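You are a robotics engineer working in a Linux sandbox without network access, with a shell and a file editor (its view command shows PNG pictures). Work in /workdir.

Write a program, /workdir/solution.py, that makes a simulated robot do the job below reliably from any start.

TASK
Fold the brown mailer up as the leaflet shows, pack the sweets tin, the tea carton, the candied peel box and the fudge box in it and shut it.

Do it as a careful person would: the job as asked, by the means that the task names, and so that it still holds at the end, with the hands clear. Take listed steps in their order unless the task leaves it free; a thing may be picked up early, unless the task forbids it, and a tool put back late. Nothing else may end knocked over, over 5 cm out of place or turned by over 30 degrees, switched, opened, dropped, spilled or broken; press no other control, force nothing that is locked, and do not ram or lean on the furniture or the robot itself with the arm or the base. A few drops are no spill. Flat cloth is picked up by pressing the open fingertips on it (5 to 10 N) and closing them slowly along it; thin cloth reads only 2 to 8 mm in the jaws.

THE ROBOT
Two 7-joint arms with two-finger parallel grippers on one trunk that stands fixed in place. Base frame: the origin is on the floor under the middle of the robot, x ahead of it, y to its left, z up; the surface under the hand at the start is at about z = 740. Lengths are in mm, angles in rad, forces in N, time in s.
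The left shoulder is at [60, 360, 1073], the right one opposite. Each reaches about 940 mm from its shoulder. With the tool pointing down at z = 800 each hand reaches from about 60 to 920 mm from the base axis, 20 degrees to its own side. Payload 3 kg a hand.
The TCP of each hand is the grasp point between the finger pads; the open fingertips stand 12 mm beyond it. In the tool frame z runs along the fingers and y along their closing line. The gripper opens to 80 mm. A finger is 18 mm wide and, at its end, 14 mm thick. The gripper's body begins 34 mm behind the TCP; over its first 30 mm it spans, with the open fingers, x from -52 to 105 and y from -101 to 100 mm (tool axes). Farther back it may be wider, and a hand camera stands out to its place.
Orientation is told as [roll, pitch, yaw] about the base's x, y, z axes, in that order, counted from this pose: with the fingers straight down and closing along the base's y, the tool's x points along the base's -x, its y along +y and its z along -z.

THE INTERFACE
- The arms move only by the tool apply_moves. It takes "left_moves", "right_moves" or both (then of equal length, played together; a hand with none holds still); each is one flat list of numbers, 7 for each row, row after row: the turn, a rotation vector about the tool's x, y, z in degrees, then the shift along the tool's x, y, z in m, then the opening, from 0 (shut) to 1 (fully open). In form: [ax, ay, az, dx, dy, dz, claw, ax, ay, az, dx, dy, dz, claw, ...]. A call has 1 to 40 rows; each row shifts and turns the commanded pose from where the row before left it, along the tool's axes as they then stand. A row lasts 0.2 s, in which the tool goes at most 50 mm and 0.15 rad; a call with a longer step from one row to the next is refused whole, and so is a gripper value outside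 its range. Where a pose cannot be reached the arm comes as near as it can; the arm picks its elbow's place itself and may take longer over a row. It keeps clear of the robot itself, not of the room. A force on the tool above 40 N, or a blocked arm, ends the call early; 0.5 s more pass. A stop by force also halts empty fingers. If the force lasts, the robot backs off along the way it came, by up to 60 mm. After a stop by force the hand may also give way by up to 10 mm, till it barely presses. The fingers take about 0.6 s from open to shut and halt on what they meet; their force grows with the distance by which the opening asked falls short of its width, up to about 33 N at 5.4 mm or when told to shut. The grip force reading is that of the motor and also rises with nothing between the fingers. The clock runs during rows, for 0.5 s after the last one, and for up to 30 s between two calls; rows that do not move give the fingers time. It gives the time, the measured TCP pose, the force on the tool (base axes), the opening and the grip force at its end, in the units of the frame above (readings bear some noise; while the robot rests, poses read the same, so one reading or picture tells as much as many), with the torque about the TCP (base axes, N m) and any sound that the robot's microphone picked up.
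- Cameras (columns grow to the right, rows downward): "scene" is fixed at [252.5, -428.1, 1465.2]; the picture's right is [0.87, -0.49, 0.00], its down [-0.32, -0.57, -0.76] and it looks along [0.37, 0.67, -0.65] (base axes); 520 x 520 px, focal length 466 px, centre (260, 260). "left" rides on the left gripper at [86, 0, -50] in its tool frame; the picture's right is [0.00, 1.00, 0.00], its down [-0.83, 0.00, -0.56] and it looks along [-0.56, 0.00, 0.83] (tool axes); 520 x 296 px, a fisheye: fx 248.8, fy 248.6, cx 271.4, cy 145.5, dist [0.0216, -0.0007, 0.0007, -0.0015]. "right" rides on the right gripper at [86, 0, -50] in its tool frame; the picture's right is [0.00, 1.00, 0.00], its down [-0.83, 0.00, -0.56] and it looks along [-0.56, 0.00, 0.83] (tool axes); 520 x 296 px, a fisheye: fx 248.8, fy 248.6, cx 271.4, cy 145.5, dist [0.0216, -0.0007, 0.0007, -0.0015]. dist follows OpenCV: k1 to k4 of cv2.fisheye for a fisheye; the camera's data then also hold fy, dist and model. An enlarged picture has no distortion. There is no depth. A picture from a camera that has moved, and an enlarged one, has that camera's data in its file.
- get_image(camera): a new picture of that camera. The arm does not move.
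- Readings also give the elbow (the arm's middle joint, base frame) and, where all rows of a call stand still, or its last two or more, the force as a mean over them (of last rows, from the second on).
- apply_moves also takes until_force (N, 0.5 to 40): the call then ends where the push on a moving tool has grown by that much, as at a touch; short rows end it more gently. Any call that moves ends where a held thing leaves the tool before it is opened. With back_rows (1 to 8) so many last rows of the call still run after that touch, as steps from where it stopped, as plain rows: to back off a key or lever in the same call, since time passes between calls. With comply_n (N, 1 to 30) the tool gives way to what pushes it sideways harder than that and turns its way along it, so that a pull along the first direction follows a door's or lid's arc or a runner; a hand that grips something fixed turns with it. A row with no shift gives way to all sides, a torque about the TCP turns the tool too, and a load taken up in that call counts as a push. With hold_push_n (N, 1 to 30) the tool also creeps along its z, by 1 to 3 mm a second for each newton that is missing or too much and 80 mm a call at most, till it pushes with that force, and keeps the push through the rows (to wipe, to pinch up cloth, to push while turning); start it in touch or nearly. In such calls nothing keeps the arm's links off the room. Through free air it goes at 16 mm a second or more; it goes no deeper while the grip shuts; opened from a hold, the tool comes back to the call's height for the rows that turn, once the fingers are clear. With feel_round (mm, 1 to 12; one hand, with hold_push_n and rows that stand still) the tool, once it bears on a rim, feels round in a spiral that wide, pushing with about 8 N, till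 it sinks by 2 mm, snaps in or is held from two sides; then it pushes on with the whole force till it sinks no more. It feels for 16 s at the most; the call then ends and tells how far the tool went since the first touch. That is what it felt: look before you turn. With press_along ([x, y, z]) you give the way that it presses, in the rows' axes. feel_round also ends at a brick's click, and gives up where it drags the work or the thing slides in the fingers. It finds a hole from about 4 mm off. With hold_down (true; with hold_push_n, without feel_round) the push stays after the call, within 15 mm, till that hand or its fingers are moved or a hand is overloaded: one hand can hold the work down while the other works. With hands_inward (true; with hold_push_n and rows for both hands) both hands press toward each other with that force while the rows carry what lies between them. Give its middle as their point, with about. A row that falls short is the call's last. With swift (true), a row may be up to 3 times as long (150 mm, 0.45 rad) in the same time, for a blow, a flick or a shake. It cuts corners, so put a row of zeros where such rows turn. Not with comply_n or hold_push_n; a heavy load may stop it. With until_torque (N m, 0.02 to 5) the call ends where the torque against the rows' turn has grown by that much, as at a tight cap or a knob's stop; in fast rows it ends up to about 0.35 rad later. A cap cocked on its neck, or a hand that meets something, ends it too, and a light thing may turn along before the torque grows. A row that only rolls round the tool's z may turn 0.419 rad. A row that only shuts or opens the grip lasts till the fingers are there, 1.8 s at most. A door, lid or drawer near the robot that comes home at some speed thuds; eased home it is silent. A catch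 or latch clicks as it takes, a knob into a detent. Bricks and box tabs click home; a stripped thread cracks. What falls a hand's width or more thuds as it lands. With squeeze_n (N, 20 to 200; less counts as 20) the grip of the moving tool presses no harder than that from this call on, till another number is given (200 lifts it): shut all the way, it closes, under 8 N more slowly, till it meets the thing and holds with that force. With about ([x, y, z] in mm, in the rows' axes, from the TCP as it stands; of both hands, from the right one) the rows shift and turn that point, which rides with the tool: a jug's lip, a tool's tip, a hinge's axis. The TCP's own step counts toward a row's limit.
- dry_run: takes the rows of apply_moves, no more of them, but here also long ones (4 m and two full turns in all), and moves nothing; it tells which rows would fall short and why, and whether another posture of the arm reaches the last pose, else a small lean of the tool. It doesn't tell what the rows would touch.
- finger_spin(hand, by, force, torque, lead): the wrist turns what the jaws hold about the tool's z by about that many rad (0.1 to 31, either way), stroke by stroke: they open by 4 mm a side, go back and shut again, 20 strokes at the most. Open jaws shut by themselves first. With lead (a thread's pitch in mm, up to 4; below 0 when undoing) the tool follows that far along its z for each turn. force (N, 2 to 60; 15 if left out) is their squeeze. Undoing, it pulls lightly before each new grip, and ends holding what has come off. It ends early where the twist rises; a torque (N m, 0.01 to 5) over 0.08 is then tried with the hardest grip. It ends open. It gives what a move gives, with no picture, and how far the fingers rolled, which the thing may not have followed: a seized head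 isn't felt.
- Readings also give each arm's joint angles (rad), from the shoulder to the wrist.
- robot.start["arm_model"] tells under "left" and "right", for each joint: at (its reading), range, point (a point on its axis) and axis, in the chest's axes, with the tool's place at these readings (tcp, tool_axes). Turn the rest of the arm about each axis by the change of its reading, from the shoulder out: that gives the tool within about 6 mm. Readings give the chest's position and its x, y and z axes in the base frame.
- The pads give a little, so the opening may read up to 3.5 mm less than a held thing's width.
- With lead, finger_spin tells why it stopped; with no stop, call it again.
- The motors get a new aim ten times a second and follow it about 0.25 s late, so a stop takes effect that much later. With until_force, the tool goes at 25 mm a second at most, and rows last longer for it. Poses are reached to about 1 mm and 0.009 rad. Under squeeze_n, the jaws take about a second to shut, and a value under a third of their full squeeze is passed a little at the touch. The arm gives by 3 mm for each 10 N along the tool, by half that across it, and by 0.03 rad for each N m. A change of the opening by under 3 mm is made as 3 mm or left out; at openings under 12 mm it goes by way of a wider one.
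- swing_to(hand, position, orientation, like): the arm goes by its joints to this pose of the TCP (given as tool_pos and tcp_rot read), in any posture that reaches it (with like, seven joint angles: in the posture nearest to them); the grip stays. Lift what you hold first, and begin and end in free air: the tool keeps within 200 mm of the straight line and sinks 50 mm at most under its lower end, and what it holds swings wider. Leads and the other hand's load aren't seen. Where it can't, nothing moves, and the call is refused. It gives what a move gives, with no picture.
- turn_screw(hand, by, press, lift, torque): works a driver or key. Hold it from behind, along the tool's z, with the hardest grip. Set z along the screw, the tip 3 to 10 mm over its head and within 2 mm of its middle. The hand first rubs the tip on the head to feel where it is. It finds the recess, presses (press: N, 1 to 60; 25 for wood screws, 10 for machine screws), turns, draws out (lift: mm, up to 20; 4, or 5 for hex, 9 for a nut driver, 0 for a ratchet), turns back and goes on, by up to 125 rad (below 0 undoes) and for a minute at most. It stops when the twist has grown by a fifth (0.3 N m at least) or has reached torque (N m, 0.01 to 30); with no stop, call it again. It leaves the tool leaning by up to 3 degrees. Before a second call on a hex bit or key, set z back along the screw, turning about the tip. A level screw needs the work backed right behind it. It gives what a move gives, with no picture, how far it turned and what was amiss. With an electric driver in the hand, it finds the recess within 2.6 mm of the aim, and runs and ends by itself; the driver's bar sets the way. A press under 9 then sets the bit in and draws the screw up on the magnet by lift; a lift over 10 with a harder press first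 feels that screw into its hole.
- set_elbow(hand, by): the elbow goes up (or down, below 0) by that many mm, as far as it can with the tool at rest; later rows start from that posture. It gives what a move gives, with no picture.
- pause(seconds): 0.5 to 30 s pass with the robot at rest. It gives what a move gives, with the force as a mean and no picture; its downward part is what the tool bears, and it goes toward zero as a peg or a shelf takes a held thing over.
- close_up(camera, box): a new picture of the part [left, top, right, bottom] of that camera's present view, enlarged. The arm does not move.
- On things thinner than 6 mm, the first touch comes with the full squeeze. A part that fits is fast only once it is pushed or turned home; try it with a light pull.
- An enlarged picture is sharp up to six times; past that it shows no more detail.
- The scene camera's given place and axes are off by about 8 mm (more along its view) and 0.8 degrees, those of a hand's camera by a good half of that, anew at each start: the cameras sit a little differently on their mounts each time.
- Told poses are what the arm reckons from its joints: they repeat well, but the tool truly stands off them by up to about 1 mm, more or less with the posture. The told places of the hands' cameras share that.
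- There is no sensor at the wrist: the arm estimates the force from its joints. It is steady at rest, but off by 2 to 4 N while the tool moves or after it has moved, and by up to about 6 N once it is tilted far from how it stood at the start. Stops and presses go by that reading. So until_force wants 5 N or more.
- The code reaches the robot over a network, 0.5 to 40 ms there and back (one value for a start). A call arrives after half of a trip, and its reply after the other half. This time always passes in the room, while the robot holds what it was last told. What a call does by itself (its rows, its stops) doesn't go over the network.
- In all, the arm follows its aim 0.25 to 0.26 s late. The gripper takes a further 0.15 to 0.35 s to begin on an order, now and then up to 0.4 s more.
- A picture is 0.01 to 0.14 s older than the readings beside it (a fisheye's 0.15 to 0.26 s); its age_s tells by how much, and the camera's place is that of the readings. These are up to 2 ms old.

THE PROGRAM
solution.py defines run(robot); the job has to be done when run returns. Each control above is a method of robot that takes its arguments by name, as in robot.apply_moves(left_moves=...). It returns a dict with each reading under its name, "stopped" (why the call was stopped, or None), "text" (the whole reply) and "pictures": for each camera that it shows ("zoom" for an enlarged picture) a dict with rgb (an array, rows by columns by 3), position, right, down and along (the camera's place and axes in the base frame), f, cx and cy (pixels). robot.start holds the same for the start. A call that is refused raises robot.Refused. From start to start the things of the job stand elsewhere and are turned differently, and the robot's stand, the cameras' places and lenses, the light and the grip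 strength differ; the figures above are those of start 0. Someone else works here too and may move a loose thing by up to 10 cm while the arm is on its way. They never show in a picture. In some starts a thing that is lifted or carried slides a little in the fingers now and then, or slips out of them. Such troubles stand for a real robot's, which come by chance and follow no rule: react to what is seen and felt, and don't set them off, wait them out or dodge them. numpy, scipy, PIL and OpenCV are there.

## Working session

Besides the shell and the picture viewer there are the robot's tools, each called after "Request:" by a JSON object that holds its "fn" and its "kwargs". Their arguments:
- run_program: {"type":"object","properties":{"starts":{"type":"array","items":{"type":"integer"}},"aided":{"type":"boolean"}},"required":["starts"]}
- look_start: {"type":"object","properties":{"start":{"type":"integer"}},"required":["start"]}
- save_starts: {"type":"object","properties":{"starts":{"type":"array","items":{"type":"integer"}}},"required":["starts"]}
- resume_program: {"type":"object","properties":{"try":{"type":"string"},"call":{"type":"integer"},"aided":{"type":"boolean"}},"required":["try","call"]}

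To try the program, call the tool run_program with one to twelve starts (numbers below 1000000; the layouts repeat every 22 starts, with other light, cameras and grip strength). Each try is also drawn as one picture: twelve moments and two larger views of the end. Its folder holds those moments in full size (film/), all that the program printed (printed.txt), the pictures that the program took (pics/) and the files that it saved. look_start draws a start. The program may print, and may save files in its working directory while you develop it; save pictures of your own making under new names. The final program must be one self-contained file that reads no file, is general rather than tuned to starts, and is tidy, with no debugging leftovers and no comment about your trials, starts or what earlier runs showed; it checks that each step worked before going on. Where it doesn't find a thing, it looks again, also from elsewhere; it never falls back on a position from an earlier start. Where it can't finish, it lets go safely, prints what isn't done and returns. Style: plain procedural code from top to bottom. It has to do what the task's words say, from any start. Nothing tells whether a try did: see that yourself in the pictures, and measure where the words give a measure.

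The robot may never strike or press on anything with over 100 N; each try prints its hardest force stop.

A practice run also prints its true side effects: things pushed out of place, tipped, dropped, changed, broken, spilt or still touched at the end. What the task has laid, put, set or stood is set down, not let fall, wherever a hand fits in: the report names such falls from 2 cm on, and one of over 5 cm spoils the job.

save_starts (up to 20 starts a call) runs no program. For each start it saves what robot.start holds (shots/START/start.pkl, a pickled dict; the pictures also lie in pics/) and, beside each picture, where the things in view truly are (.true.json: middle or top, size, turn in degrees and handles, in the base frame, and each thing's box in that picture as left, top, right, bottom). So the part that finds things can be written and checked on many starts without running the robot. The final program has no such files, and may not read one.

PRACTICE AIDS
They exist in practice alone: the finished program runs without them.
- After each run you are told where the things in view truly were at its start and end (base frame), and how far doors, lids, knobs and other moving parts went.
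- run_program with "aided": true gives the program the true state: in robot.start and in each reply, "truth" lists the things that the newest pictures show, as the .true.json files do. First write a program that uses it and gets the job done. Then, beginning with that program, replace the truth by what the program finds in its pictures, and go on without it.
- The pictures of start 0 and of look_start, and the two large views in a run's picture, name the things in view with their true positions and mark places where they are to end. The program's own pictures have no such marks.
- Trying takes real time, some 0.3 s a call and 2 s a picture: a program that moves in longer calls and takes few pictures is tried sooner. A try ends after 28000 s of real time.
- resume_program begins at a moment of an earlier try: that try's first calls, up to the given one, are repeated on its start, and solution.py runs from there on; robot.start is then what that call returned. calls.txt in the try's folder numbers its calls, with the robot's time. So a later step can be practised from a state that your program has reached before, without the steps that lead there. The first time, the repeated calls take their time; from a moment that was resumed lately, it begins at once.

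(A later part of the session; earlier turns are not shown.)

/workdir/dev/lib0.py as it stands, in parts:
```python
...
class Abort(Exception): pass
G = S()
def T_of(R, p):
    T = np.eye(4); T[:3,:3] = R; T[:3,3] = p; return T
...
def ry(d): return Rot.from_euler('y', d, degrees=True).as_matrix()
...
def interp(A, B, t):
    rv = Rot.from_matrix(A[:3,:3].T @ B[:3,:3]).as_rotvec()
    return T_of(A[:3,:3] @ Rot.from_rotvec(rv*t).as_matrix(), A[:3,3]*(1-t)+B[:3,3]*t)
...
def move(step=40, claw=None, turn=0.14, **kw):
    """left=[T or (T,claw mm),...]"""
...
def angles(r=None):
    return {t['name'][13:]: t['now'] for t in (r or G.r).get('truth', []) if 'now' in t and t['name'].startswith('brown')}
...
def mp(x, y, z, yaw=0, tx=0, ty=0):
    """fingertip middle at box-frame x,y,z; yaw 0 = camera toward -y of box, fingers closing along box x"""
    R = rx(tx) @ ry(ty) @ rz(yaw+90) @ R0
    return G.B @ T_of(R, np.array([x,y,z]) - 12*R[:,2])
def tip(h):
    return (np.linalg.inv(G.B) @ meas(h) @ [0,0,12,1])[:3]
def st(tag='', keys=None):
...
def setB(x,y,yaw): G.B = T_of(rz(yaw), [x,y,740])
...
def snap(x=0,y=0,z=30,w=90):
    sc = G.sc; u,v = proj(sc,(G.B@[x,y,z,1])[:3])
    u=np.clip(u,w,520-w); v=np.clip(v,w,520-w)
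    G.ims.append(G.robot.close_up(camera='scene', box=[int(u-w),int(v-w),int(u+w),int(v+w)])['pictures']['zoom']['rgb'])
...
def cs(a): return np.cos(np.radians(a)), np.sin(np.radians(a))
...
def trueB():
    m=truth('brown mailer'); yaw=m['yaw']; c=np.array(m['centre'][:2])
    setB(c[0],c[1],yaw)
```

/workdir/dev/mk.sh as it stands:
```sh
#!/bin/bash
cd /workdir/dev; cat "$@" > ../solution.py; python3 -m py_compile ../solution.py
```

```bash
cd /workdir/dev; cat > ops.py <<'E'
OTHER={'left':'right','right':'left'}
SG={'left':-1,'right':1}
def ang(name):
    return angles().get(name)
def look():
    G.robot.get_image(camera='scene'); 
def up(h,dz):
    T=G.cmd[h].copy(); T[2,3]+=dz; return T
def back(h,d,T=None):
    return (G.cmd[h] if T is None else T)@T_of(np.eye(3),[0,0,-d])
def park(h,z=230):
    return mp(SG[h]*260,-60,z,SG[h]*60)
def wall_grip(h,x,th=90,lean=0,d=38,dz=0):
    c,s=cs(th)
    return mp(x,-59-d*c,1.5+d*s+dz,SG[h]*90,90-th,SG[h]*lean)
def front_lift(H='left'):
    L=OTHER[H]; s=SG[H]
    hold=lambda dz: mp(s*60,45,3+9*np.sin(np.radians(25))+dz,s*90,0,s*25)
    pin=lambda y,z: mp(-s*60,y-11,z,-s*90)
    move(**{H:hold(80),L:pin(-126,80)},claw={H:80,L:0})
    move(**{H:hold(5),L:pin(-126,5)},step=20)
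    move(**{H:hold(-7),L:pin(-126,-2.5)},step=2); st('hold')
    z0=tip(L)[2]
    move(**{L:[pin(-126,z0-0.3),pin(-120.5+3.5,z0-0.3)]},step=1.2); st('pre')
    for ths in ((5,10,15,20,25,30),(40,50,60,70,80,88)):
        P=[]
        for th in ths:
            c,sn=cs(th); ye=-59-61.5*c-1.5*sn; ze=1.5+61.5*sn-1.5*c
            P.append(pin(ye+np.interp(th,(0,30,50,90),(3.5,4,2.5,1)),z0+ze-np.interp(th,(30,60),(0,10))))
        move(**{L:P},step=3 if ths[0]<30 else 5); st(f'th{th}')
    move(**{L:pin(-115,55)},step=15); st('rel')
    move(**{H:hold(30),L:pin(-125,100)},step=20); st('up')
    move(**{H:hold(150),L:park(L)})
def front_twist(h,th0):
    g=lambda th,dz=0: wall_grip(h,0,th,0,38,dz)
    move(**{h:[back(h,70,g(th0)),g(th0)]},claw=40,step=25); st('at')
    move(**{h:[g(th0)]*4},claw=0); st('grip')
    move(**{h:[g(90,-1.5),g(105,-1.5),g(114,-1.5)]},turn=0.08); st('twist')
    move(**{h:[g(100,-1),g(90,0)]},turn=0.08); st('back')
    move(**{h:[g(90)]*3},claw=40); st('open')
E
cat > e9.py <<'E'
def main(robot):
    setB(563,153,-95)
    move(right=park('right'),left=mp(0,30,260,-90),claw=80)
    robot.get_image(camera='left')
    front_lift('left'); trueB()
    front_twist('left',ang('front wall'))
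    snap()
E
./mk.sh lib0.py ops.py e9.py
```

```text
(no output)
```

Request:
{"fn": "run_program", "kwargs": {"starts": [2], "aided": true}}

```text
start 2: the program ran to its end; ended at 25 s after 12 calls; force stops 0; side effects: none; picture: runs/016_start2/film.png
truly, at the start (base frame, mm): brown mailer middle [563.0, 153.0, 741.0], turned -95.0 degrees; sweets tin middle [544.0, 437.0, 750.0], turned -1.0 degrees; brown mailer inside top [567.0, 153.0, 743.0], turned -95.0 degrees; tea carton middle [644.0, 496.0, 750.0], turned 43.0 degrees; candied peel box middle [753.0, 469.0, 749.0], turned 83.0 degrees; fudge box middle [745.0, 365.0, 750.0], turned 179.0 degrees; brown mailer right wall top middle [549.0, -6.0, 741.0], turned to 0.0 degrees (shut 90.0, open 0.0); brown mailer right outer wall middle [552.0, 29.0, 741.0], turned to -0.0 degrees (shut 90.0, open 0.0); brown mailer right inner wall middle [546.0, -40.0, 741.0], turned to 0.0 degrees (shut 90.0, open 0.0); brown mailer right back ear middle [642.0, 30.0, 741.0], turned to 0.0 degrees (shut 90.0, open 0.0); brown mailer left inner wall middle [581.0, 347.0, 741.0], turned to 0.0 degrees (shut 90.0, open 0.0); brown mailer right front ear middle [464.0, 46.0, 741.0], turned to -0.0 degrees (shut 90.0, open 0.0); holder side middle [567.0, -185.0, 766.0], turned -90.0 degrees; brown mailer left wall top middle [578.0, 313.0, 741.0], turned to 0.0 degrees (shut 90.0, open 0.0); brown mailer left front ear middle [485.0, 277.0, 741.0], turned to -0.0 degrees (shut 90.0, open 0.0); brown mailer right lid wing middle [733.0, 32.0, 741.0], turned to 0.0 degrees (shut 90.0, open 0.0)
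truly, at the end (base frame, mm): brown mailer middle [566.0, 154.0, 742.0], turned -94.0 degrees; sweets tin middle [544.0, 437.0, 750.0], turned -1.0 degrees; brown mailer inside top [570.0, 153.0, 743.0], turned -94.0 degrees; tea carton middle [644.0, 496.0, 750.0], turned 43.0 degrees; candied peel box middle [753.0, 469.0, 749.0], turned 83.0 degrees; fudge box middle [745.0, 365.0, 750.0], turned 179.0 degrees; brown mailer left back ear middle [664.0, 263.0, 742.0], turned to 0.3 degrees (shut 90.0, open 0.0); brown mailer left outer wall middle [576.0, 278.0, 742.0], turned to 0.3 degrees (shut 90.0, open 0.0); brown mailer back wall middle [657.0, 147.0, 742.0], turned to -0.0 degrees (shut 90.0, open 0.0); brown mailer left wall top middle [578.0, 313.0, 742.0], turned to -0.0 degrees (shut 90.0, open 0.0); brown mailer left inner wall middle [581.0, 347.0, 742.0], turned to -0.0 degrees (shut 90.0, open 0.0); brown mailer left front ear middle [486.0, 276.0, 743.0], turned to 0.0 degrees (shut 90.0, open 0.0); brown mailer left lid wing middle [754.0, 245.0, 742.0], turned to 0.2 degrees (shut 90.0, open 0.0); brown mailer front wall middle [476.0, 160.0, 743.0], turned to 2.1 degrees (shut 90.0, open 0.0); brown mailer lid middle [745.0, 140.0, 742.0], turned to 0.0 degrees (shut 90.0, open 0.0); holder side middle [475.0, -185.0, 766.0], turned -90.0 degrees
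truly, parts that move: brown mailer right wall top turns from 90 (shut) to 0 (open) degrees: 0 at the start, 0 to 0 on the way, -0 at the end; brown mailer right outer wall turns from 90 (shut) to 0 (open) degrees: -0 at the start, -0 to -0 on the way, 0 at the end; brown mailer right inner wall turns from 90 (shut) to 0 (open) degrees: 0 at the start, 0 to 0 on the way, 0 at the end; brown mailer right back ear turns from 90 (shut) to 0 (open) degrees: 0 at the start, 0 to 0 on the way, 0 at the end; brown mailer left inner wall turns from 90 (shut) to 0 (open) degrees: 0 at the start, 0 to 0 on the way, -0 at the end; brown mailer right front ear turns from 90 (shut) to 0 (open) degrees: -0 at the start, -0 to -0 on the way, 0 at the end; brown mailer left wall top turns from 90 (shut) to 0 (open) degrees: 0 at the start, 0 to 0 on the way, -0 at the end; brown mailer left front ear turns from 90 (shut) to 0 (open) degrees: -0 at the start, -0 to -0 on the way, 0 at the end
[hold] t=9.5 |l [-59.4  45.3   6.9] F[ 0 -6 17] o79.8/0 |r [  60.1 -137.1    0.1] F[ 1 -1  3] o0.0/24  M[-0.1  1.   1. ] -95/0
[pre] t=12.0 |l [-60.3  46.9   6.8] F[-2 -2 15] o80.0/0 |r [  60.7 -131.3    1.1] F[ 2 -7  3] o0.0/23  M[-1.3  2.9  1. ] -95/0
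[th30] t=14.9 |l [-60.4  47.7   6.7] F[-1 -1 15] o79.8/0 |r [  59.9 -120.4   32.4] F[-1  0 -1] o0.0/24 fw=2 M[-0.3  4.   1. ] -94/0
[th88] t=18.2 |l [-60.4  47.6   6.7] F[-1 -1 15] o79.8/0 |r [ 60.  -72.6  54.6] F[ 0  1 -1] o0.0/23 fw=2 M[-0.3  4.   1. ] -94/0
[rel] t=19.6 |l [-60.4  47.6   6.7] F[-1  0 15] o79.8/0 |r [  59.9 -126.5   55.9] F[1 0 0] o0.0/24 fw=2 M[-0.3  4.   1. ] -94/0
[up] t=20.7 |l [-59.7  44.1  36.3] F[ 0 -1  0] o80.0/0 |r [  60.  -136.4  100.7] F[-1  0  0] o0.0/24 fw=2 M[-1.3  2.9  2. ] -94/0
STOPPED stopped in row 1 (left hand): the arm was blocked (forearm on something outside); the commanded pose is now the measured one ['the left forearm leant on something, up to 39 N', 'stops so far: 1', 'stopped in row 1 (left hand): the arm was blocked (forearm on something outside); the commanded pose is now the measured one']
[fail] t=24.7 |l [-57.7  43.  157. ] F[ 0 -2  0] o80.0/0 fw=2 M[0. 0. 2.] -94/0
aborted
```

```bash
cd /workdir/dev; python3 - <<'E'
s=open('ops.py').read()
a=s.index('def front_lift')
s=s[:a]+'''def edge(th,L=61.5):
    c,sn=cs(th); return -59-L*c-1.5*sn, 1.5+L*sn-1.5*c
def front_lift(H='left'):
    L=OTHER[H]; s=SG[H]
    hold=lambda dz,dy=0: mp(s*60,45+dy,3+9*np.sin(np.radians(25))+dz,s*90,0,s*25)
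    pin=lambda y,z: mp(-s*60,y-14,z,-s*90)
    move(**{H:hold(80),L:pin(-126,80)},claw={H:80,L:0})
    move(**{H:hold(5),L:pin(-126,5)},step=20)
    move(**{H:hold(-10,-2),L:pin(-126,-3)},step=2.5); st('hold')
    z0=tip(L)[2]
    move(**{L:[pin(-126,z0-0.8),pin(-120.5,z0-0.8),pin(-120.5+8,z0-2)],H:[hold(-10,-2),hold(-10,-2),hold(-10,-5)]},step=1.5); st('pre')
    for ths in ((5,10,15,20),(25,30,35),(40,45,50)):
        P=[]
        for th in ths:
            ye,ze=edge(th,61.5-np.interp(th,(0,50),(8,6)))
            P.append(pin(ye,z0-1.5+ze))
        move(**{L:P},step=5); st(f'th{th}')
    move(**{L:[pin(-112,45),pin(-128,35),pin(-128,3)],H:hold(-8,-2)},step=15); st('rel')
    P=[]
    for th in (10,15,20,30,40,50,60,70,80,88):
        ye,ze=edge(th); P.append(pin(ye+np.interp(th,(10,40,90),(2,4,4)),z0+max(2,ze-12)))
    move(**{L:P},step=6); st(f'th{th}')
    move(**{L:pin(-112,55)},step=15); st('rel')
    move(**{H:hold(30),L:pin(-125,100)},step=20); st('up')
    move(**{H:[hold(150),park(H)],L:pin(-100,150)})
def front_twist(h,th0,x):
    if th0<45: raise Abort()
    g=lambda th,dz=0: wall_grip(h,x,th,0,38,dz)
    move(**{h:[back(h,70,g(th0)),g(th0)]},claw=40,step=25); st('at')
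    move(**{h:[g(th0)]*4},claw=0); st('grip')
    move(**{h:[g(90,-1.5),g(105,-1.5),g(114,-1.5)]},turn=0.08); st('twist')
    move(**{h:[g(100,-1),g(90,0)]},turn=0.08); st('back')
    move(**{h:[g(90)]*3},claw=40); st('open')
'''
open('ops.py','w').write(s)
E
cat > e9.py <<'E'
def main(robot):
    setB(563,153,-95)
    move(right=park('right'),left=mp(0,30,260,-90),claw=80)
    robot.get_image(camera='left')
    front_lift('left'); trueB()
    front_twist('right',ang('front wall'),50)
    snap()
E
./mk.sh lib0.py ops.py e9.py
```

```text
(no output)
```

Request:
{"fn": "run_program", "kwargs": {"starts": [2], "aided": true}}

```text
start 2: the program ran to its end; ended at 27 s after 14 calls; force stops 0; side effects: none; picture: runs/017_start2/film.png
truly, at the start (base frame, mm): brown mailer middle [563.0, 153.0, 741.0], turned -95.0 degrees; sweets tin middle [544.0, 437.0, 750.0], turned -1.0 degrees; brown mailer inside top [567.0, 153.0, 743.0], turned -95.0 degrees; tea carton middle [644.0, 496.0, 750.0], turned 43.0 degrees; candied peel box middle [753.0, 469.0, 749.0], turned 83.0 degrees; fudge box middle [745.0, 365.0, 750.0], turned 179.0 degrees; brown mailer right wall top middle [549.0, -6.0, 741.0], turned to 0.0 degrees (shut 90.0, open 0.0); brown mailer right outer wall middle [552.0, 29.0, 741.0], turned to -0.0 degrees (shut 90.0, open 0.0); brown mailer right inner wall middle [546.0, -40.0, 741.0], turned to 0.0 degrees (shut 90.0, open 0.0); brown mailer right back ear middle [642.0, 30.0, 741.0], turned to 0.0 degrees (shut 90.0, open 0.0); brown mailer left inner wall middle [581.0, 347.0, 741.0], turned to 0.0 degrees (shut 90.0, open 0.0); brown mailer right front ear middle [464.0, 46.0, 741.0], turned to -0.0 degrees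 (shut 90.0, open 0.0); holder side middle [567.0, -185.0, 766.0], turned -90.0 degrees; brown mailer left wall top middle [578.0, 313.0, 741.0], turned to 0.0 degrees (shut 90.0, open 0.0); brown mailer left front ear middle [485.0, 277.0, 741.0], turned to -0.0 degrees (shut 90.0, open 0.0); brown mailer right lid wing middle [733.0, 32.0, 741.0], turned to 0.0 degrees (shut 90.0, open 0.0)
truly, at the end (base frame, mm): brown mailer middle [566.0, 153.0, 742.0], turned -94.0 degrees; sweets tin middle [544.0, 437.0, 750.0], turned -1.0 degrees; brown mailer inside top [570.0, 153.0, 743.0], turned -94.0 degrees; tea carton middle [644.0, 496.0, 750.0], turned 43.0 degrees; candied peel box middle [753.0, 469.0, 749.0], turned 83.0 degrees; fudge box middle [745.0, 365.0, 750.0], turned 179.0 degrees; brown mailer front wall middle [483.0, 159.0, 762.0], turned to 40.3 degrees (shut 90.0, open 0.0); brown mailer right front ear middle [476.0, 43.0, 761.0], turned to 0.0 degrees (shut 90.0, open 0.0); brown mailer right outer wall middle [557.0, 29.0, 742.0], turned to -0.0 degrees (shut 90.0, open 0.0); brown mailer right wall top middle [555.0, -6.0, 741.0], turned to 0.0 degrees (shut 90.0, open 0.0); brown mailer left front ear middle [492.0, 275.0, 761.0], turned to 0.0 degrees (shut 90.0, open 0.0); brown mailer right inner wall middle [552.0, -40.0, 741.0], turned to 0.0 degrees (shut 90.0, open 0.0); brown mailer left inner wall middle [579.0, 347.0, 742.0], turned to -0.0 degrees (shut 90.0, open 0.0); brown mailer left wall top middle [576.0, 313.0, 742.0], turned to -0.0 degrees (shut 90.0, open 0.0); brown mailer right back ear middle [647.0, 31.0, 742.0], turned to 0.0 degrees (shut 90.0, open 0.0); brown mailer back wall middle [656.0, 147.0, 742.0],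 turned to 0.0 degrees (shut 90.0, open 0.0)
truly, parts that move: brown mailer right wall top turns from 90 (shut) to 0 (open) degrees: 0 at the start, 0 to 0 on the way, 0 at the end; brown mailer right outer wall turns from 90 (shut) to 0 (open) degrees: -0 at the start, -0 to -0 on the way, -0 at the end; brown mailer right inner wall turns from 90 (shut) to 0 (open) degrees: 0 at the start, 0 to 0 on the way, 0 at the end; brown mailer right back ear turns from 90 (shut) to 0 (open) degrees: 0 at the start, 0 to 0 on the way, 0 at the end; brown mailer left inner wall turns from 90 (shut) to 0 (open) degrees: 0 at the start, 0 to 0 on the way, -0 at the end; brown mailer right front ear turns from 90 (shut) to 0 (open) degrees: -0 at the start, -0 to -0 on the way, 0 at the end; brown mailer left wall top turns from 90 (shut) to 0 (open) degrees: 0 at the start, 0 to 0 on the way, -0 at the end; brown mailer left front ear turns from 90 (shut) to 0 (open) degrees: -0 at the start, -0 to -0 on the way, 0 at the end
[hold] t=8.9 |l [-59.7  44.4   6.6] F[ 0 -5 24] o80.0/0 |r [  60.5 -140.5    0.1] F[1 1 4] o0.0/24  M[-0.1  1.   1. ] -95/0
[pre] t=11.9 |l [-60.1  44.6   6.7] F[ 2  5 20] o80.0/0 |r [  60.2 -133.3    0.4] F[  5 -14   9] o0.0/23  M[-0.1  1.   1. ] -95/0
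[th20] t=13.4 |l [-60.8  44.8   6.9] F[ 0  5 21] o79.6/0 |r [  61.6 -128.8   16.4] F[ 1 -7 -2] o0.0/23 fw=15 M[-0.3  3.   1. ] -94/0
[th35] t=14.5 |l [-60.8  44.8   6.9] F[ 0  5 21] o79.4/0 |r [  61.8 -123.8   29.6] F[ 3 -9 -1] o0.0/23 fw=28 M[-0.3  3.   1. ] -94/0
[th50] t=15.7 |l [-60.8  44.7   6.9] F[ 0  6 20] o79.4/0 |r [  61.4 -114.    43.3] F[  3 -10   3] o0.0/23 fw=43 M[-0.3  3.   1. ] -94/0
[rel] t=17.6 |l [-60.8  44.8   6.9] F[-2 -3 19] o79.4/0 |r [  60.1 -142.9    4.2] F[ 0  0 -2] o0.0/24 fw=16 M[-0.3  3.   1. ] -94/0
[th88] t=21.7 |l [-60.8  44.9   6.9] F[-2 -2 19] o79.4/0 |r [ 59.2 -74.5  53.9] F[-3 -4  4] o0.0/23 fw=85 M[-0.3  3.   1. ] -94/0
[rel] t=23.0 |l [-60.7  44.9   6.9] F[-1 -2 19] o79.4/0 |r [  60.3 -126.6   57.1] F[-1  1  0] o0.0/23 fw=40 M[-0.3  3.   1. ] -94/0
[up] t=24.9 |l [-60.1  45.3  36.7] F[-1 -2  1] o80.0/0 |r [  60.1 -139.1  101.3] F[0 0 0] o0.0/23 fw=40 M[-0.3  3.   2. ] -94/0
aborted
```

```bash
cd /workdir/dev; cat > e10.py <<'E'
def main(robot):
    setB(566,153,-94)
    hold=lambda dz,dy=0: mp(-60,112+dy,3+9*np.sin(np.radians(25))+dz,-90,0,-25)
    pin=lambda y,z: mp(60,y-14,z,90)
    def P(th,r=50):
        c,s=cs(th); return pin(-59-r*c-1.5*s,1.5+r*s-1.5*c)
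    move(left=[hold(80),hold(4)],right=[pin(-130,100),pin(-125,25)],claw={'left':80,'right':0},step=30)
    move(left=hold(-9),step=3)
    robot.get_image(camera='right'); st('a')
    def arc(a,b): return [P(t) for t in np.linspace(a,b,int(abs(b-a)/10)+2)]
    for th,wait in ((88,8),(88,0),(120,0),(120,8),(150,0),(172,0),(172,8)):
        move(right=arc(60,th)+[P(th)]*2,step=10); st(f'th{th}')
        if wait: G.r=robot.pause(seconds=wait); st('waited')
        move(right=arc(th,60)+[pin(-115,40)],step=12); st('   rel')
    G.r=robot.pause(seconds=10); st('waited')
E
./mk.sh lib0.py ops.py e10.py
```

```text
(no output)
```

Request:
{"fn": "resume_program", "kwargs": {"try": "017_start2", "call": 14, "aided": true}}

```text
start 2: the program ran to its end; ended at 110 s after 22 calls; force stops 0; side effects: gift box is still touched; gift box back is still touched; gift box lid is still touched; picture: runs/018_start2/film.png
truly, at the start (base frame, mm): brown mailer middle [563.0, 153.0, 741.0], turned -95.0 degrees; sweets tin middle [544.0, 437.0, 750.0], turned -1.0 degrees; brown mailer inside top [567.0, 153.0, 743.0], turned -95.0 degrees; tea carton middle [644.0, 496.0, 750.0], turned 43.0 degrees; candied peel box middle [753.0, 469.0, 749.0], turned 83.0 degrees; fudge box middle [745.0, 365.0, 750.0], turned 179.0 degrees; brown mailer right wall top middle [549.0, -6.0, 741.0], turned to 0.0 degrees (shut 90.0, open 0.0); brown mailer right outer wall middle [552.0, 29.0, 741.0], turned to -0.0 degrees (shut 90.0, open 0.0); brown mailer right inner wall middle [546.0, -40.0, 741.0], turned to 0.0 degrees (shut 90.0, open 0.0); brown mailer right back ear middle [642.0, 30.0, 741.0], turned to 0.0 degrees (shut 90.0, open 0.0); brown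 mailer left inner wall middle [581.0, 347.0, 741.0], turned to 0.0 degrees (shut 90.0, open 0.0); brown mailer right front ear middle [464.0, 46.0, 741.0], turned to -0.0 degrees (shut 90.0, open 0.0); holder side middle [567.0, -185.0, 766.0], turned -90.0 degrees; brown mailer left wall top middle [578.0, 313.0, 741.0], turned to 0.0 degrees (shut 90.0, open 0.0); brown mailer left front ear middle [485.0, 277.0, 741.0], turned to -0.0 degrees (shut 90.0, open 0.0); brown mailer right lid wing middle [733.0, 32.0, 741.0], turned to 0.0 degrees (shut 90.0, open 0.0)
truly, at the end (base frame, mm): brown mailer middle [569.0, 153.0, 742.0], turned -94.0 degrees; sweets tin middle [544.0, 437.0, 750.0], turned -1.0 degrees; brown mailer inside top [573.0, 153.0, 743.0], turned -94.0 degrees; tea carton middle [644.0, 496.0, 750.0], turned 43.0 degrees; candied peel box middle [753.0, 469.0, 749.0], turned 83.0 degrees; fudge box middle [745.0, 365.0, 750.0], turned 179.0 degrees; brown mailer left back ear middle [665.0, 263.0, 742.0], turned to 0.1 degrees (shut 90.0, open 0.0); brown mailer back wall middle [659.0, 147.0, 741.0], turned to 0.0 degrees (shut 90.0, open 0.0); brown mailer right front ear middle [488.0, 49.0, 773.0], turned to -43.2 degrees (shut 90.0, open 0.0); brown mailer left lid wing middle [755.0, 247.0, 742.0], turned to 0.2 degrees (shut 90.0, open 0.0); brown mailer lid middle [748.0, 142.0, 741.0], turned to 0.0 degrees (shut 90.0, open 0.0); brown mailer front wall middle [513.0, 157.0, 773.0], turned to 95.7 degrees (shut 90.0, open 0.0); brown mailer left outer wall middle [577.0, 278.0, 742.0], turned to 0.0 degrees (shut 90.0, open 0.0); brown mailer left wall top middle [579.0, 313.0, 742.0], turned to -0.0 degrees (shut 90.0, open 0.0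); brown mailer right outer wall middle [561.0, 28.0, 742.0], turned to 0.0 degrees (shut 90.0, open 0.0); brown mailer tuck flap middle [833.0, 136.0, 742.0], turned to 0.0 degrees (shut 90.0, open 0.0)
truly, parts that move: brown mailer right wall top turns from 90 (shut) to 0 (open) degrees: 0 at the start, 0 to 0 on the way, -0 at the end; brown mailer right outer wall turns from 90 (shut) to 0 (open) degrees: -0 at the start, -0 to -0 on the way, 0 at the end; brown mailer right inner wall turns from 90 (shut) to 0 (open) degrees: 0 at the start, 0 to 0 on the way, 0 at the end; brown mailer right back ear turns from 90 (shut) to 0 (open) degrees: 0 at the start, 0 to 0 on the way, 0 at the end; brown mailer left inner wall turns from 90 (shut) to 0 (open) degrees: 0 at the start, 0 to 0 on the way, -0 at the end; brown mailer right front ear turns from 90 (shut) to 0 (open) degrees: -0 at the start, -76.3 to -0 on the way, -43.2 at the end; brown mailer left wall top turns from 90 (shut) to 0 (open) degrees: 0 at the start, 0 to 0 on the way, -0 at the end; brown mailer left front ear turns from 90 (shut) to 0 (open) degrees: -0 at the start, -0 to -0 on the way, 0 at the end
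0] o0.0/23 fw=40 M[-0.1  1.   2. ] -94/0
[th88] t=34.5 |l [-59.6 111.9   6.7] F[ 0 -6 23] o79.6/0 |r [ 59.5 -78.1  53.6] F[-2 -3  1] o0.0/23 fw=84 M[-0.1  2.   2. ] -94/0
[waited] t=43.0 |l [-59.6 112.    6.7] F[ 0 -5 23] o79.6/0 |r [ 59.8 -77.9  53.4] F[-2 -3  0] o0.0/23 fw=84 M[-0.1  2.   2. ] -94/0
[   rel] t=45.0 |l [-59.6 112.1   6.7] F[ 0 -5 23] o79.6/0 |r [  60.  -129.    40.3] F[ 0  0 -1] o0.0/23 fw=48 M[-0.1  2.   2. ] -94/0
[th88] t=47.1 |l [-59.6 112.1   6.7] F[ 0 -5 23] o79.6/0 |r [ 59.1 -77.6  53.1] F[ 0 -3  3] o0.0/23 fw=84 M[-0.1  2.   2. ] -94/0
[   rel] t=49.0 |l [-59.6 112.1   6.7] F[ 1 -5 23] o79.6/0 |r [  60.4 -128.7   41.2] F[ 1 -1  0] o0.0/23 fw=48 M[-0.1  2.   2. ] -94/0
[th120] t=52.0 |l [-59.6 112.2   6.7] F[ 0 -6 23] o79.6/0 |r [ 58.9 -49.5  48.6] F[-2 -3  3] o0.0/24 fw=115 M[-0.1  2.   1. ] -94/0
[   rel] t=54.7 |l [-59.6 112.2   6.7] F[ 0 -5 23] o79.6/0 |r [  60.3 -129.2   40.7] F[ 0  0 -1] o0.0/24 fw=58 M[-0.1  2.   2. ] -94/0
[th120] t=57.6 |l [-59.6 112.3   6.7] F[ 0 -6 23] o79.6/0 |r [ 59.7 -50.1  47.8] F[-4 -2  2] o0.0/23 fw=115 M[-0.1  2.   1. ] -94/0
[waited] t=66.2 |l [-59.6 112.3   6.7] F[ 0 -5 23] o79.6/0 |r [ 59.9 -50.   47.7] F[-3 -2  2] o0.0/24 fw=115 M[-0.1  2.   1. ] -94/0
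[   rel] t=68.9 |l [-59.6 112.4   6.7] F[ 0 -5 23] o79.6/0 |r [  60.5 -129.5   40.1] F[ 1  0 -1] o0.0/23 fw=67 M[-0.1  2.   2. ] -94/0
[th150] t=72.4 |l [-59.6 112.4   6.7] F[ 0 -5 23] o79.6/0 |r [ 59.9 -30.2  33.1] F[ 2 -5  7] o0.0/23 rfe=-14 fw=142 M[-0.1  2.   1. ] -94/0
[   rel] t=75.9 |l [-59.6 112.4   6.7] F[ 0 -5 23] o79.6/0 |r [  60.1 -129.4   40.7] F[ 1 -1 -1] o0.0/23 rfe=-2 fw=75 M[-0.1  2.   2. ] -94/0
[th172] t=79.8 |l [-59.7 112.4   6.9] F[ 0 -4 23] o79.6/0 |r [ 59.5 -23.3  20.5] F[ 4 -5 17] o0.0/24 rfe=-62 fw=157 M[-0.1  2.   1. ] -94/0
[   rel] t=83.6 |l [-59.7 112.4   6.9] F[ 0 -4 23] o79.6/0 |r [  60.3 -129.3   40.9] F[0 0 0] o0.0/24 rfe=-34 fw=84 M[-0.1  2.   2. ] -94/0
[th172] t=87.5 |l [-59.8 112.5   6.9] F[ 0 -3 22] o79.6/0 |r [ 59.8 -23.3  18.1] F[ 4 -6 14] o0.0/23 rfe=-75 fw=160 M[-0.1  2.   1. ] -94/0
[waited] t=96.0 |l [-59.9 112.5   6.9] F[ 0 -3 22] o79.8/0 |r [ 59.7 -23.3  18. ] F[ 4 -5 14] o0.0/23 rfe=-76 fw=160 M[-0.2  3.   1. ] -94/0
[   rel] t=99.8 |l [-59.9 112.6   6.9] F[ 0 -4 23] o79.8/0 |r [  60.  -128.9   40.6] F[ 0  1 -1] o0.0/23 rfe=-43 fw=96 M[-0.2  3.   2. ] -94/0
[waited] t=110.3 |l [-59.9 112.6   6.9] F[ 0 -4 23] o79.8/0 |r [  60.1 -129.3   40.6] F[ 0  1 -1] o0.0/24 rfe=-43 fw=96 M[-0.2  3.   2. ] -94/0
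```

```bash
cd /workdir/dev; cat > e10.py <<'E'
def main(robot):
    setB(566,153,-94)
    hold=lambda dz,dy=0: mp(-60,112+dy,3+9*np.sin(np.radians(25))+dz,-90,0,-25)
    pin=lambda y,z: mp(60,y-14,z,90)
    def P(th,r=50):
        c,s=cs(th); return pin(-59-r*c-1.5*s,1.5+r*s-1.5*c)
    def Q(th,r=50):
        c,s=cs(th); return pin(-59-r*c+1.5*s+28,1.5+r*s+1.5*c)
    move(left=[hold(80),hold(4)],right=[pin(-130,100),pin(-125,25)],claw={'left':80,'right':0},step=30)
    move(left=hold(-9),step=3)
    robot.get_image(camera='right'); st('a')
    def arc(a,b,P=P): return [P(t) for t in np.linspace(a,b,int(abs(b-a)/15)+2)]
    def rep(t): print(t,G.r['clock'],ang('front wall'),ang('right front ear'))
    for th,wait in ((135,0),(135,2),(135,6),(135,20),(135,60)):
        move(right=arc(60,th),step=14); rep(f'th{th}')
        while wait: G.r=robot.pause(seconds=min(wait,30)); wait-=min(wait,30); rep('waited')
        move(right=arc(th,60)+[pin(-115,40)],step=20); rep('   rel')
    move(right=[pin(-115,80),pin(0,80),Q(95)],step=25)
    for th in (70,60,50,40,25):
        move(right=arc(90,th,Q)+[Q(th)]*10,step=14); rep(f'th{th}')
        move(right=arc(th,100,Q),step=20); rep('   rel')
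E
./mk.sh lib0.py ops.py e10.py
```

```text
(no output)
```

Request:
{"fn": "resume_program", "kwargs": {"try": "017_start2", "call": 14, "aided": true}}

```text
start 2: the program ran to its end; ended at 33 s after 5 calls; force stops 1, the hardest at 40 N; side effects: gift box is still touched; gift box front is still touched; gift box back is still touched; gift box lid is still touched; picture: runs/019_start2/film.png
truly, at the start (base frame, mm): brown mailer middle [563.0, 153.0, 741.0], turned -95.0 degrees; sweets tin middle [544.0, 437.0, 750.0], turned -1.0 degrees; brown mailer inside top [567.0, 153.0, 743.0], turned -95.0 degrees; tea carton middle [644.0, 496.0, 750.0], turned 43.0 degrees; candied peel box middle [753.0, 469.0, 749.0], turned 83.0 degrees; fudge box middle [745.0, 365.0, 750.0], turned 179.0 degrees; brown mailer right wall top middle [549.0, -6.0, 741.0], turned to 0.0 degrees (shut 90.0, open 0.0); brown mailer right outer wall middle [552.0, 29.0, 741.0], turned to -0.0 degrees (shut 90.0, open 0.0); brown mailer right inner wall middle [546.0, -40.0, 741.0], turned to 0.0 degrees (shut 90.0, open 0.0); brown mailer right back ear middle [642.0, 30.0, 741.0], turned to 0.0 degrees (shut 90.0, open 0.0); brown mailer left inner wall middle [581.0, 347.0, 741.0], turned to 0.0 degrees (shut 90.0, open 0.0); brown mailer right front ear middle [464.0, 46.0, 741.0], turned to -0.0 degrees (shut 90.0, open 0.0); holder side middle [567.0, -185.0, 766.0], turned -90.0 degrees; brown mailer left wall top middle [578.0, 313.0, 741.0], turned to 0.0 degrees (shut 90.0, open 0.0); brown mailer left front ear middle [485.0, 277.0, 741.0], turned to -0.0 degrees (shut 90.0, open 0.0); brown mailer right lid wing middle [733.0, 32.0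, 741.0], turned to 0.0 degrees (shut 90.0, open 0.0)
truly, at the end (base frame, mm): brown mailer middle [570.0, 153.0, 742.0], turned -93.0 degrees; sweets tin middle [544.0, 437.0, 750.0], turned -1.0 degrees; brown mailer inside top [574.0, 153.0, 743.0], turned -93.0 degrees; tea carton middle [644.0, 496.0, 750.0], turned 43.0 degrees; fudge box middle [745.0, 365.0, 750.0], turned 179.0 degrees; brown mailer left back ear middle [666.0, 264.0, 742.0], turned to 0.1 degrees (shut 90.0, open 0.0); brown mailer back wall middle [661.0, 148.0, 741.0], turned to 0.1 degrees (shut 90.0, open 0.0); brown mailer right front ear middle [484.0, 42.0, 764.0], turned to 0.0 degrees (shut 90.0, open 0.0); brown mailer front wall middle [490.0, 158.0, 765.0], turned to 46.8 degrees (shut 90.0, open 0.0); brown mailer left lid wing middle [757.0, 247.0, 742.0], turned to 0.1 degrees (shut 90.0, open 0.0); brown mailer lid middle [750.0, 142.0, 741.0], turned to 0.0 degrees (shut 90.0, open 0.0); brown mailer left outer wall middle [578.0, 278.0, 742.0], turned to 0.0 degrees (shut 90.0, open 0.0); brown mailer right outer wall middle [563.0, 28.0, 742.0], turned to 0.0 degrees (shut 90.0, open 0.0); brown mailer left wall top middle [580.0, 312.0, 742.0], turned to -0.0 degrees (shut 90.0, open 0.0); brown mailer right wall top middle [561.0, -7.0, 742.0], turned to 0.0 degrees (shut 90.0, open 0.0); brown mailer tuck flap middle [835.0, 137.0, 742.0], turned to 0.1 degrees (shut 90.0, open 0.0)
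truly, parts that move: brown mailer right wall top turns from 90 (shut) to 0 (open) degrees: 0 at the start, 0 to 0 on the way, 0 at the end; brown mailer right outer wall turns from 90 (shut) to 0 (open) degrees: -0 at the start, -0 to -0 on the way, 0 at the end; brown mailer right inner wall turns from 90 (shut) to 0 (open) degrees: 0 at the start, 0 to 0 on the way, 0 at the end; brown mailer right back ear turns from 90 (shut) to 0 (open) degrees: 0 at the start, 0 to 0 on the way, 0 at the end; brown mailer left inner wall turns from 90 (shut) to 0 (open) degrees: 0 at the start, 0 to 0 on the way, -0 at the end; brown mailer right front ear turns from 90 (shut) to 0 (open) degrees: -0 at the start, -0 to -0 on the way, 0 at the end; brown mailer left wall top turns from 90 (shut) to 0 (open) degrees: 0 at the start, 0 to 0 on the way, -0 at the end; brown mailer left front ear turns from 90 (shut) to 0 (open) degrees: -0 at the start, -0 to -0 on the way, 0 at the end
[a] t=32.0 |l [-59.4 110.5   6.7] F[ 0 -9 24] o79.6/0 |r [  60.5 -139.1   26.3] F[-1 -1  0] o0.0/23 fw=40 M[-0.1  1.   2. ] -94/0
STOPPED stopped in row 5 (left hand): the force on the tool passed its limit at 40 N (the readings are from after the stop); the commanded pose is now the measured one ['stops so far: 1, the hardest at 40 N', 'stopped in row 5 (left hand): the force on the tool passed its limit at 40 N (the readings are from after the stop); the commanded pose is now the measured one']
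[fail] t=33.4 |l [-60.1 112.8   7.1] F[0 0 4] o80.0/0 |r [  60.3 -111.3   41.7] F[-1  0 -1] o0.0/24 fw=47 M[-0.3  5.   2. ] -93/0
aborted
```

```bash
cd /workdir/dev; sed -i 's/move(left=hold(-9),step=3)/move(left=[hold(0),hold(-6,-4)],step=2)/' e10.py; ./mk.sh lib0.py ops.py e10.py
```

```text
(no output)
```

Request:
{"fn": "resume_program", "kwargs": {"try": "017_start2", "call": 14, "aided": true}}

```text
start 2: the program ran to its end; ended at 174 s after 30 calls; force stops 0; side effects: gift box is still touched; gift box back is still touched; gift box lid is still touched; picture: runs/020_start2/film.png
truly, at the start (base frame, mm): brown mailer middle [563.0, 153.0, 741.0], turned -95.0 degrees; sweets tin middle [544.0, 437.0, 750.0], turned -1.0 degrees; brown mailer inside top [567.0, 153.0, 743.0], turned -95.0 degrees; tea carton middle [644.0, 496.0, 750.0], turned 43.0 degrees; candied peel box middle [753.0, 469.0, 749.0], turned 83.0 degrees; fudge box middle [745.0, 365.0, 750.0], turned 179.0 degrees; brown mailer right wall top middle [549.0, -6.0, 741.0], turned to 0.0 degrees (shut 90.0, open 0.0); brown mailer right outer wall middle [552.0, 29.0, 741.0], turned to -0.0 degrees (shut 90.0, open 0.0); brown mailer right inner wall middle [546.0, -40.0, 741.0], turned to 0.0 degrees (shut 90.0, open 0.0); brown mailer right back ear middle [642.0, 30.0, 741.0], turned to 0.0 degrees (shut 90.0, open 0.0); brown mailer left inner wall middle [581.0, 347.0, 741.0], turned to 0.0 degrees (shut 90.0, open 0.0); brown mailer right front ear middle [464.0, 46.0, 741.0], turned to -0.0 degrees (shut 90.0, open 0.0); holder side middle [567.0, -185.0, 766.0], turned -90.0 degrees; brown mailer left wall top middle [578.0, 313.0,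 741.0], turned to 0.0 degrees (shut 90.0, open 0.0); brown mailer left front ear middle [485.0, 277.0, 741.0], turned to -0.0 degrees (shut 90.0, open 0.0); brown mailer right lid wing middle [733.0, 32.0, 741.0], turned to 0.0 degrees (shut 90.0, open 0.0)
truly, at the end (base frame, mm): brown mailer middle [565.0, 153.0, 742.0], turned -94.0 degrees; sweets tin middle [544.0, 437.0, 750.0], turned -1.0 degrees; brown mailer inside top [569.0, 153.0, 743.0], turned -94.0 degrees; fudge box middle [745.0, 365.0, 750.0], turned 179.0 degrees; brown mailer left back ear middle [662.0, 263.0, 742.0], turned to 0.1 degrees (shut 90.0, open 0.0); brown mailer back wall middle [656.0, 147.0, 741.0], turned to -0.0 degrees (shut 90.0, open 0.0); brown mailer right front ear middle [480.0, 42.0, 764.0], turned to 0.0 degrees (shut 90.0, open 0.0); brown mailer left lid wing middle [752.0, 247.0, 742.0], turned to 0.1 degrees (shut 90.0, open 0.0); brown mailer front wall middle [486.0, 158.0, 765.0], turned to 49.4 degrees (shut 90.0, open 0.0); brown mailer lid middle [745.0, 142.0, 741.0], turned to 0.0 degrees (shut 90.0, open 0.0); brown mailer right outer wall middle [558.0, 28.0, 742.0], turned to -0.0 degrees (shut 90.0, open 0.0); brown mailer right wall top middle [555.0, -6.0, 742.0], turned to -0.0 degrees (shut 90.0, open 0.0); brown mailer left outer wall middle [573.0, 278.0, 742.0], turned to 0.0 degrees (shut 90.0, open 0.0); brown mailer left wall top middle [575.0, 313.0, 742.0], turned to -0.0 degrees (shut 90.0, open 0.0); brown mailer right back ear middle [647.0, 32.0, 742.0], turned to 0.0 degrees (shut 90.0, open 0.0); brown mailer right inner wall middle [553.0, -41.0, 742.0], turned to -0.0 degrees (shut 90.0, open 0.0)
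truly, parts that move: brown mailer right wall top turns from 90 (shut) to 0 (open) degrees: 0 at the start, 0 to 0 on the way, -0 at the end; brown mailer right outer wall turns from 90 (shut) to 0 (open) degrees: -0 at the start, -0 to -0 on the way, -0 at the end; brown mailer right inner wall turns from 90 (shut) to 0 (open) degrees: 0 at the start, 0 to 0 on the way, -0 at the end; brown mailer right back ear turns from 90 (shut) to 0 (open) degrees: 0 at the start, 0 to 0 on the way, 0 at the end; brown mailer left inner wall turns from 90 (shut) to 0 (open) degrees: 0 at the start, 0 to 0 on the way, -0 at the end; brown mailer right front ear turns from 90 (shut) to 0 (open) degrees: -0 at the start, -0 to -0 on the way, 0 at the end; brown mailer left wall top turns from 90 (shut) to 0 (open) degrees: 0 at the start, 0 to 0 on the way, -0 at the end; brown mailer left front ear turns from 90 (shut) to 0 (open) degrees: -0 at the start, -0 to -0 on the way, 0 at the end
[a] t=32.2 |l [-59.4 109.9   6.8] F[ 1  5 14] o79.6/0 |r [  60.4 -139.    26. ] F[-1 -1  0] o0.0/24 fw=40 M[0. 0. 2.] -94/0
th135 34.7 131.6 0.0
   rel 37.1 66.0 0.0
th135 39.4 133.1 0.0
waited 41.9 133.1 0.0
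   rel 44.2 74.8 0.0
th135 46.6 132.8 0.0
waited 53.1 132.5 0.0
   rel 55.4 78.3 0.0
th135 57.8 131.9 0.0
waited 78.3 132.5 0.0
   rel 80.6 78.4 0.0
th135 83.0 131.5 0.0
waited 113.5 132.0 0.0
waited 144.0 132.0 0.0
   rel 146.3 78.4 0.0
th70 151.8 70.3 0.0
   rel 153.1 70.3 0.0
th60 156.5 61.4 0.0
   rel 157.9 62.7 0.0
th50 161.3 51.5 0.0
   rel 162.8 62.7 0.0
th40 166.3 41.6 0.0
   rel 168.1 61.7 0.0
th25 171.8 27.3 0.0
   rel 173.7 49.4 0.0
```

```bash
cd /workdir/dev; cat >> ops.py <<'E'
def about(T,p,R):
    """turn pose T by box-frame rotation R about box-frame point p"""
    p=np.array(p,float); return G.B@T_of(R,p-R@p)@np.linalg.inv(G.B)@T
def rep(tag,*names):
    a=angles(); print(tag,G.r['clock'],{n:a.get(n) for n in names})
def ear_pose(h,al,sy,rho=38,z=28,tx=0,lean=10):
    s=SG[h]; c,sn=cs(al)
    e=np.array([c,-sy*sn]); n=np.array([sn,sy*c])
    p=np.array([90,sy*59])+rho*e+(1.5+9*abs(n[0])+14*abs(n[1]))*n
    return mp(s*p[0],p[1],z,s*90,tx,s*lean)
def front_ear(h,top=150):
    P=lambda al: ear_pose(h,al,-1,tx=10*min(1,max(al,0)/90))
    move(**{h:[back(h,70,P(-12)),P(-12)]},claw=0,step=30); st('ear0')
    move(**{h:[P(a) for a in np.arange(0,top+1,15)]},step=12); st('ear1')
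    G.r=G.robot.pause(seconds=4)
    move(**{h:[P(top-20),P(top-45),P(top-70),up(h,0)@np.eye(4)][:3]},step=15); st('ear2')
    move(**{h:back(h,70)})
def side_pose(h,uA,z,w,y=-8,ty=0):
    """uA: pad plane of the inner finger"""
    return (mp(SG[h]*(uA+w/2),y,z,0,0,SG[h]*ty),w)
def side_wall(h,hold):
    H=OTHER[h]; s=SG[h]
    A=lambda u,z,w=0,**k: side_pose(h,u,z,w,**k)
    rolled=about(hold,[-s*93,0,0],ry(-s*11))
    move(**{h:[A(245,120),A(245,45)],H:rolled},step=30); st('rolled')
    move(**{h:[A(232,45),A(225,52),A(215,65)],H:[rolled,about(hold,[-s*93,0,0],ry(-s*5)),hold]},step=5); st('engaged')
    snap(s*150,0,40,w=60)
    move(**{h:[A(195,78),A(160,95,20),A(120,100,44),A(85,95,44)]},step=12); st('raised')
    move(**{h:[A(62,85,44),A(55,70,44)]},step=8); st('over')
    snap(s*90,0,40,w=60)
    move(**{h:[A(55,45,44)]},step=6); st('down')
    move(**{h:[A(67.5,27,44)]},step=6); st('down2')
    snap(s*90,0,40,w=60)
    for w in (30,20,14,9):
        move(**{h:[A(89.5-w/2,27,w)]*3}); st(f'w{w}')
    snap(s*90,0,40,w=60)
    move(**{h:[A(89.5-15,27,30)]*3}); st('open')
    move(**{h:[A(89.5-15,90,30)]},step=20); st('away')
E
cat > e11.py <<'E'
def main(robot):
    setB(566,153,-94)
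    hold=lambda dz,dy=0: mp(-60,112+dy,3+9*np.sin(np.radians(25))+dz,-90,0,-25)
    pin=lambda y,z: mp(60,y-14,z,90)
    def P(th,r=50):
        c,s=cs(th); return pin(-59-r*c-1.5*s,1.5+r*s-1.5*c)
    move(left=[hold(80),hold(4)],right=[pin(-130,100),pin(-125,25)],claw={'left':80,'right':0},step=30)
    move(left=[hold(0),hold(-6,-3)],step=2)
    robot.get_image(camera='right'); st('a')
    def arc(a,b,P=P): return [P(t) for t in np.linspace(a,b,int(abs(b-a)/15)+2)]
    move(right=arc(60,146),step=12); st('over')
    G.r=robot.pause(seconds=5)
    move(right=arc(146,70)+[pin(-90,100)],step=20); st('rel')
    move(left=[hold(40),park('left')]); trueB()
    g=lambda dz=0: wall_grip('right',40,90,25,42,dz)
    move(right=[back('right',60,g()),g()],claw=40,step=25)
    move(right=[g()]*4,claw=0); st('grip')
    move(right=[g(-3)],step=2); st('press')
    snap(-120,-50,30,w=40)
    front_ear('left')
    side_wall('left',g(-3))
    snap(-90,0,40,w=60)
E
./mk.sh lib0.py ops.py e11.py
```

```text
(no output)
```

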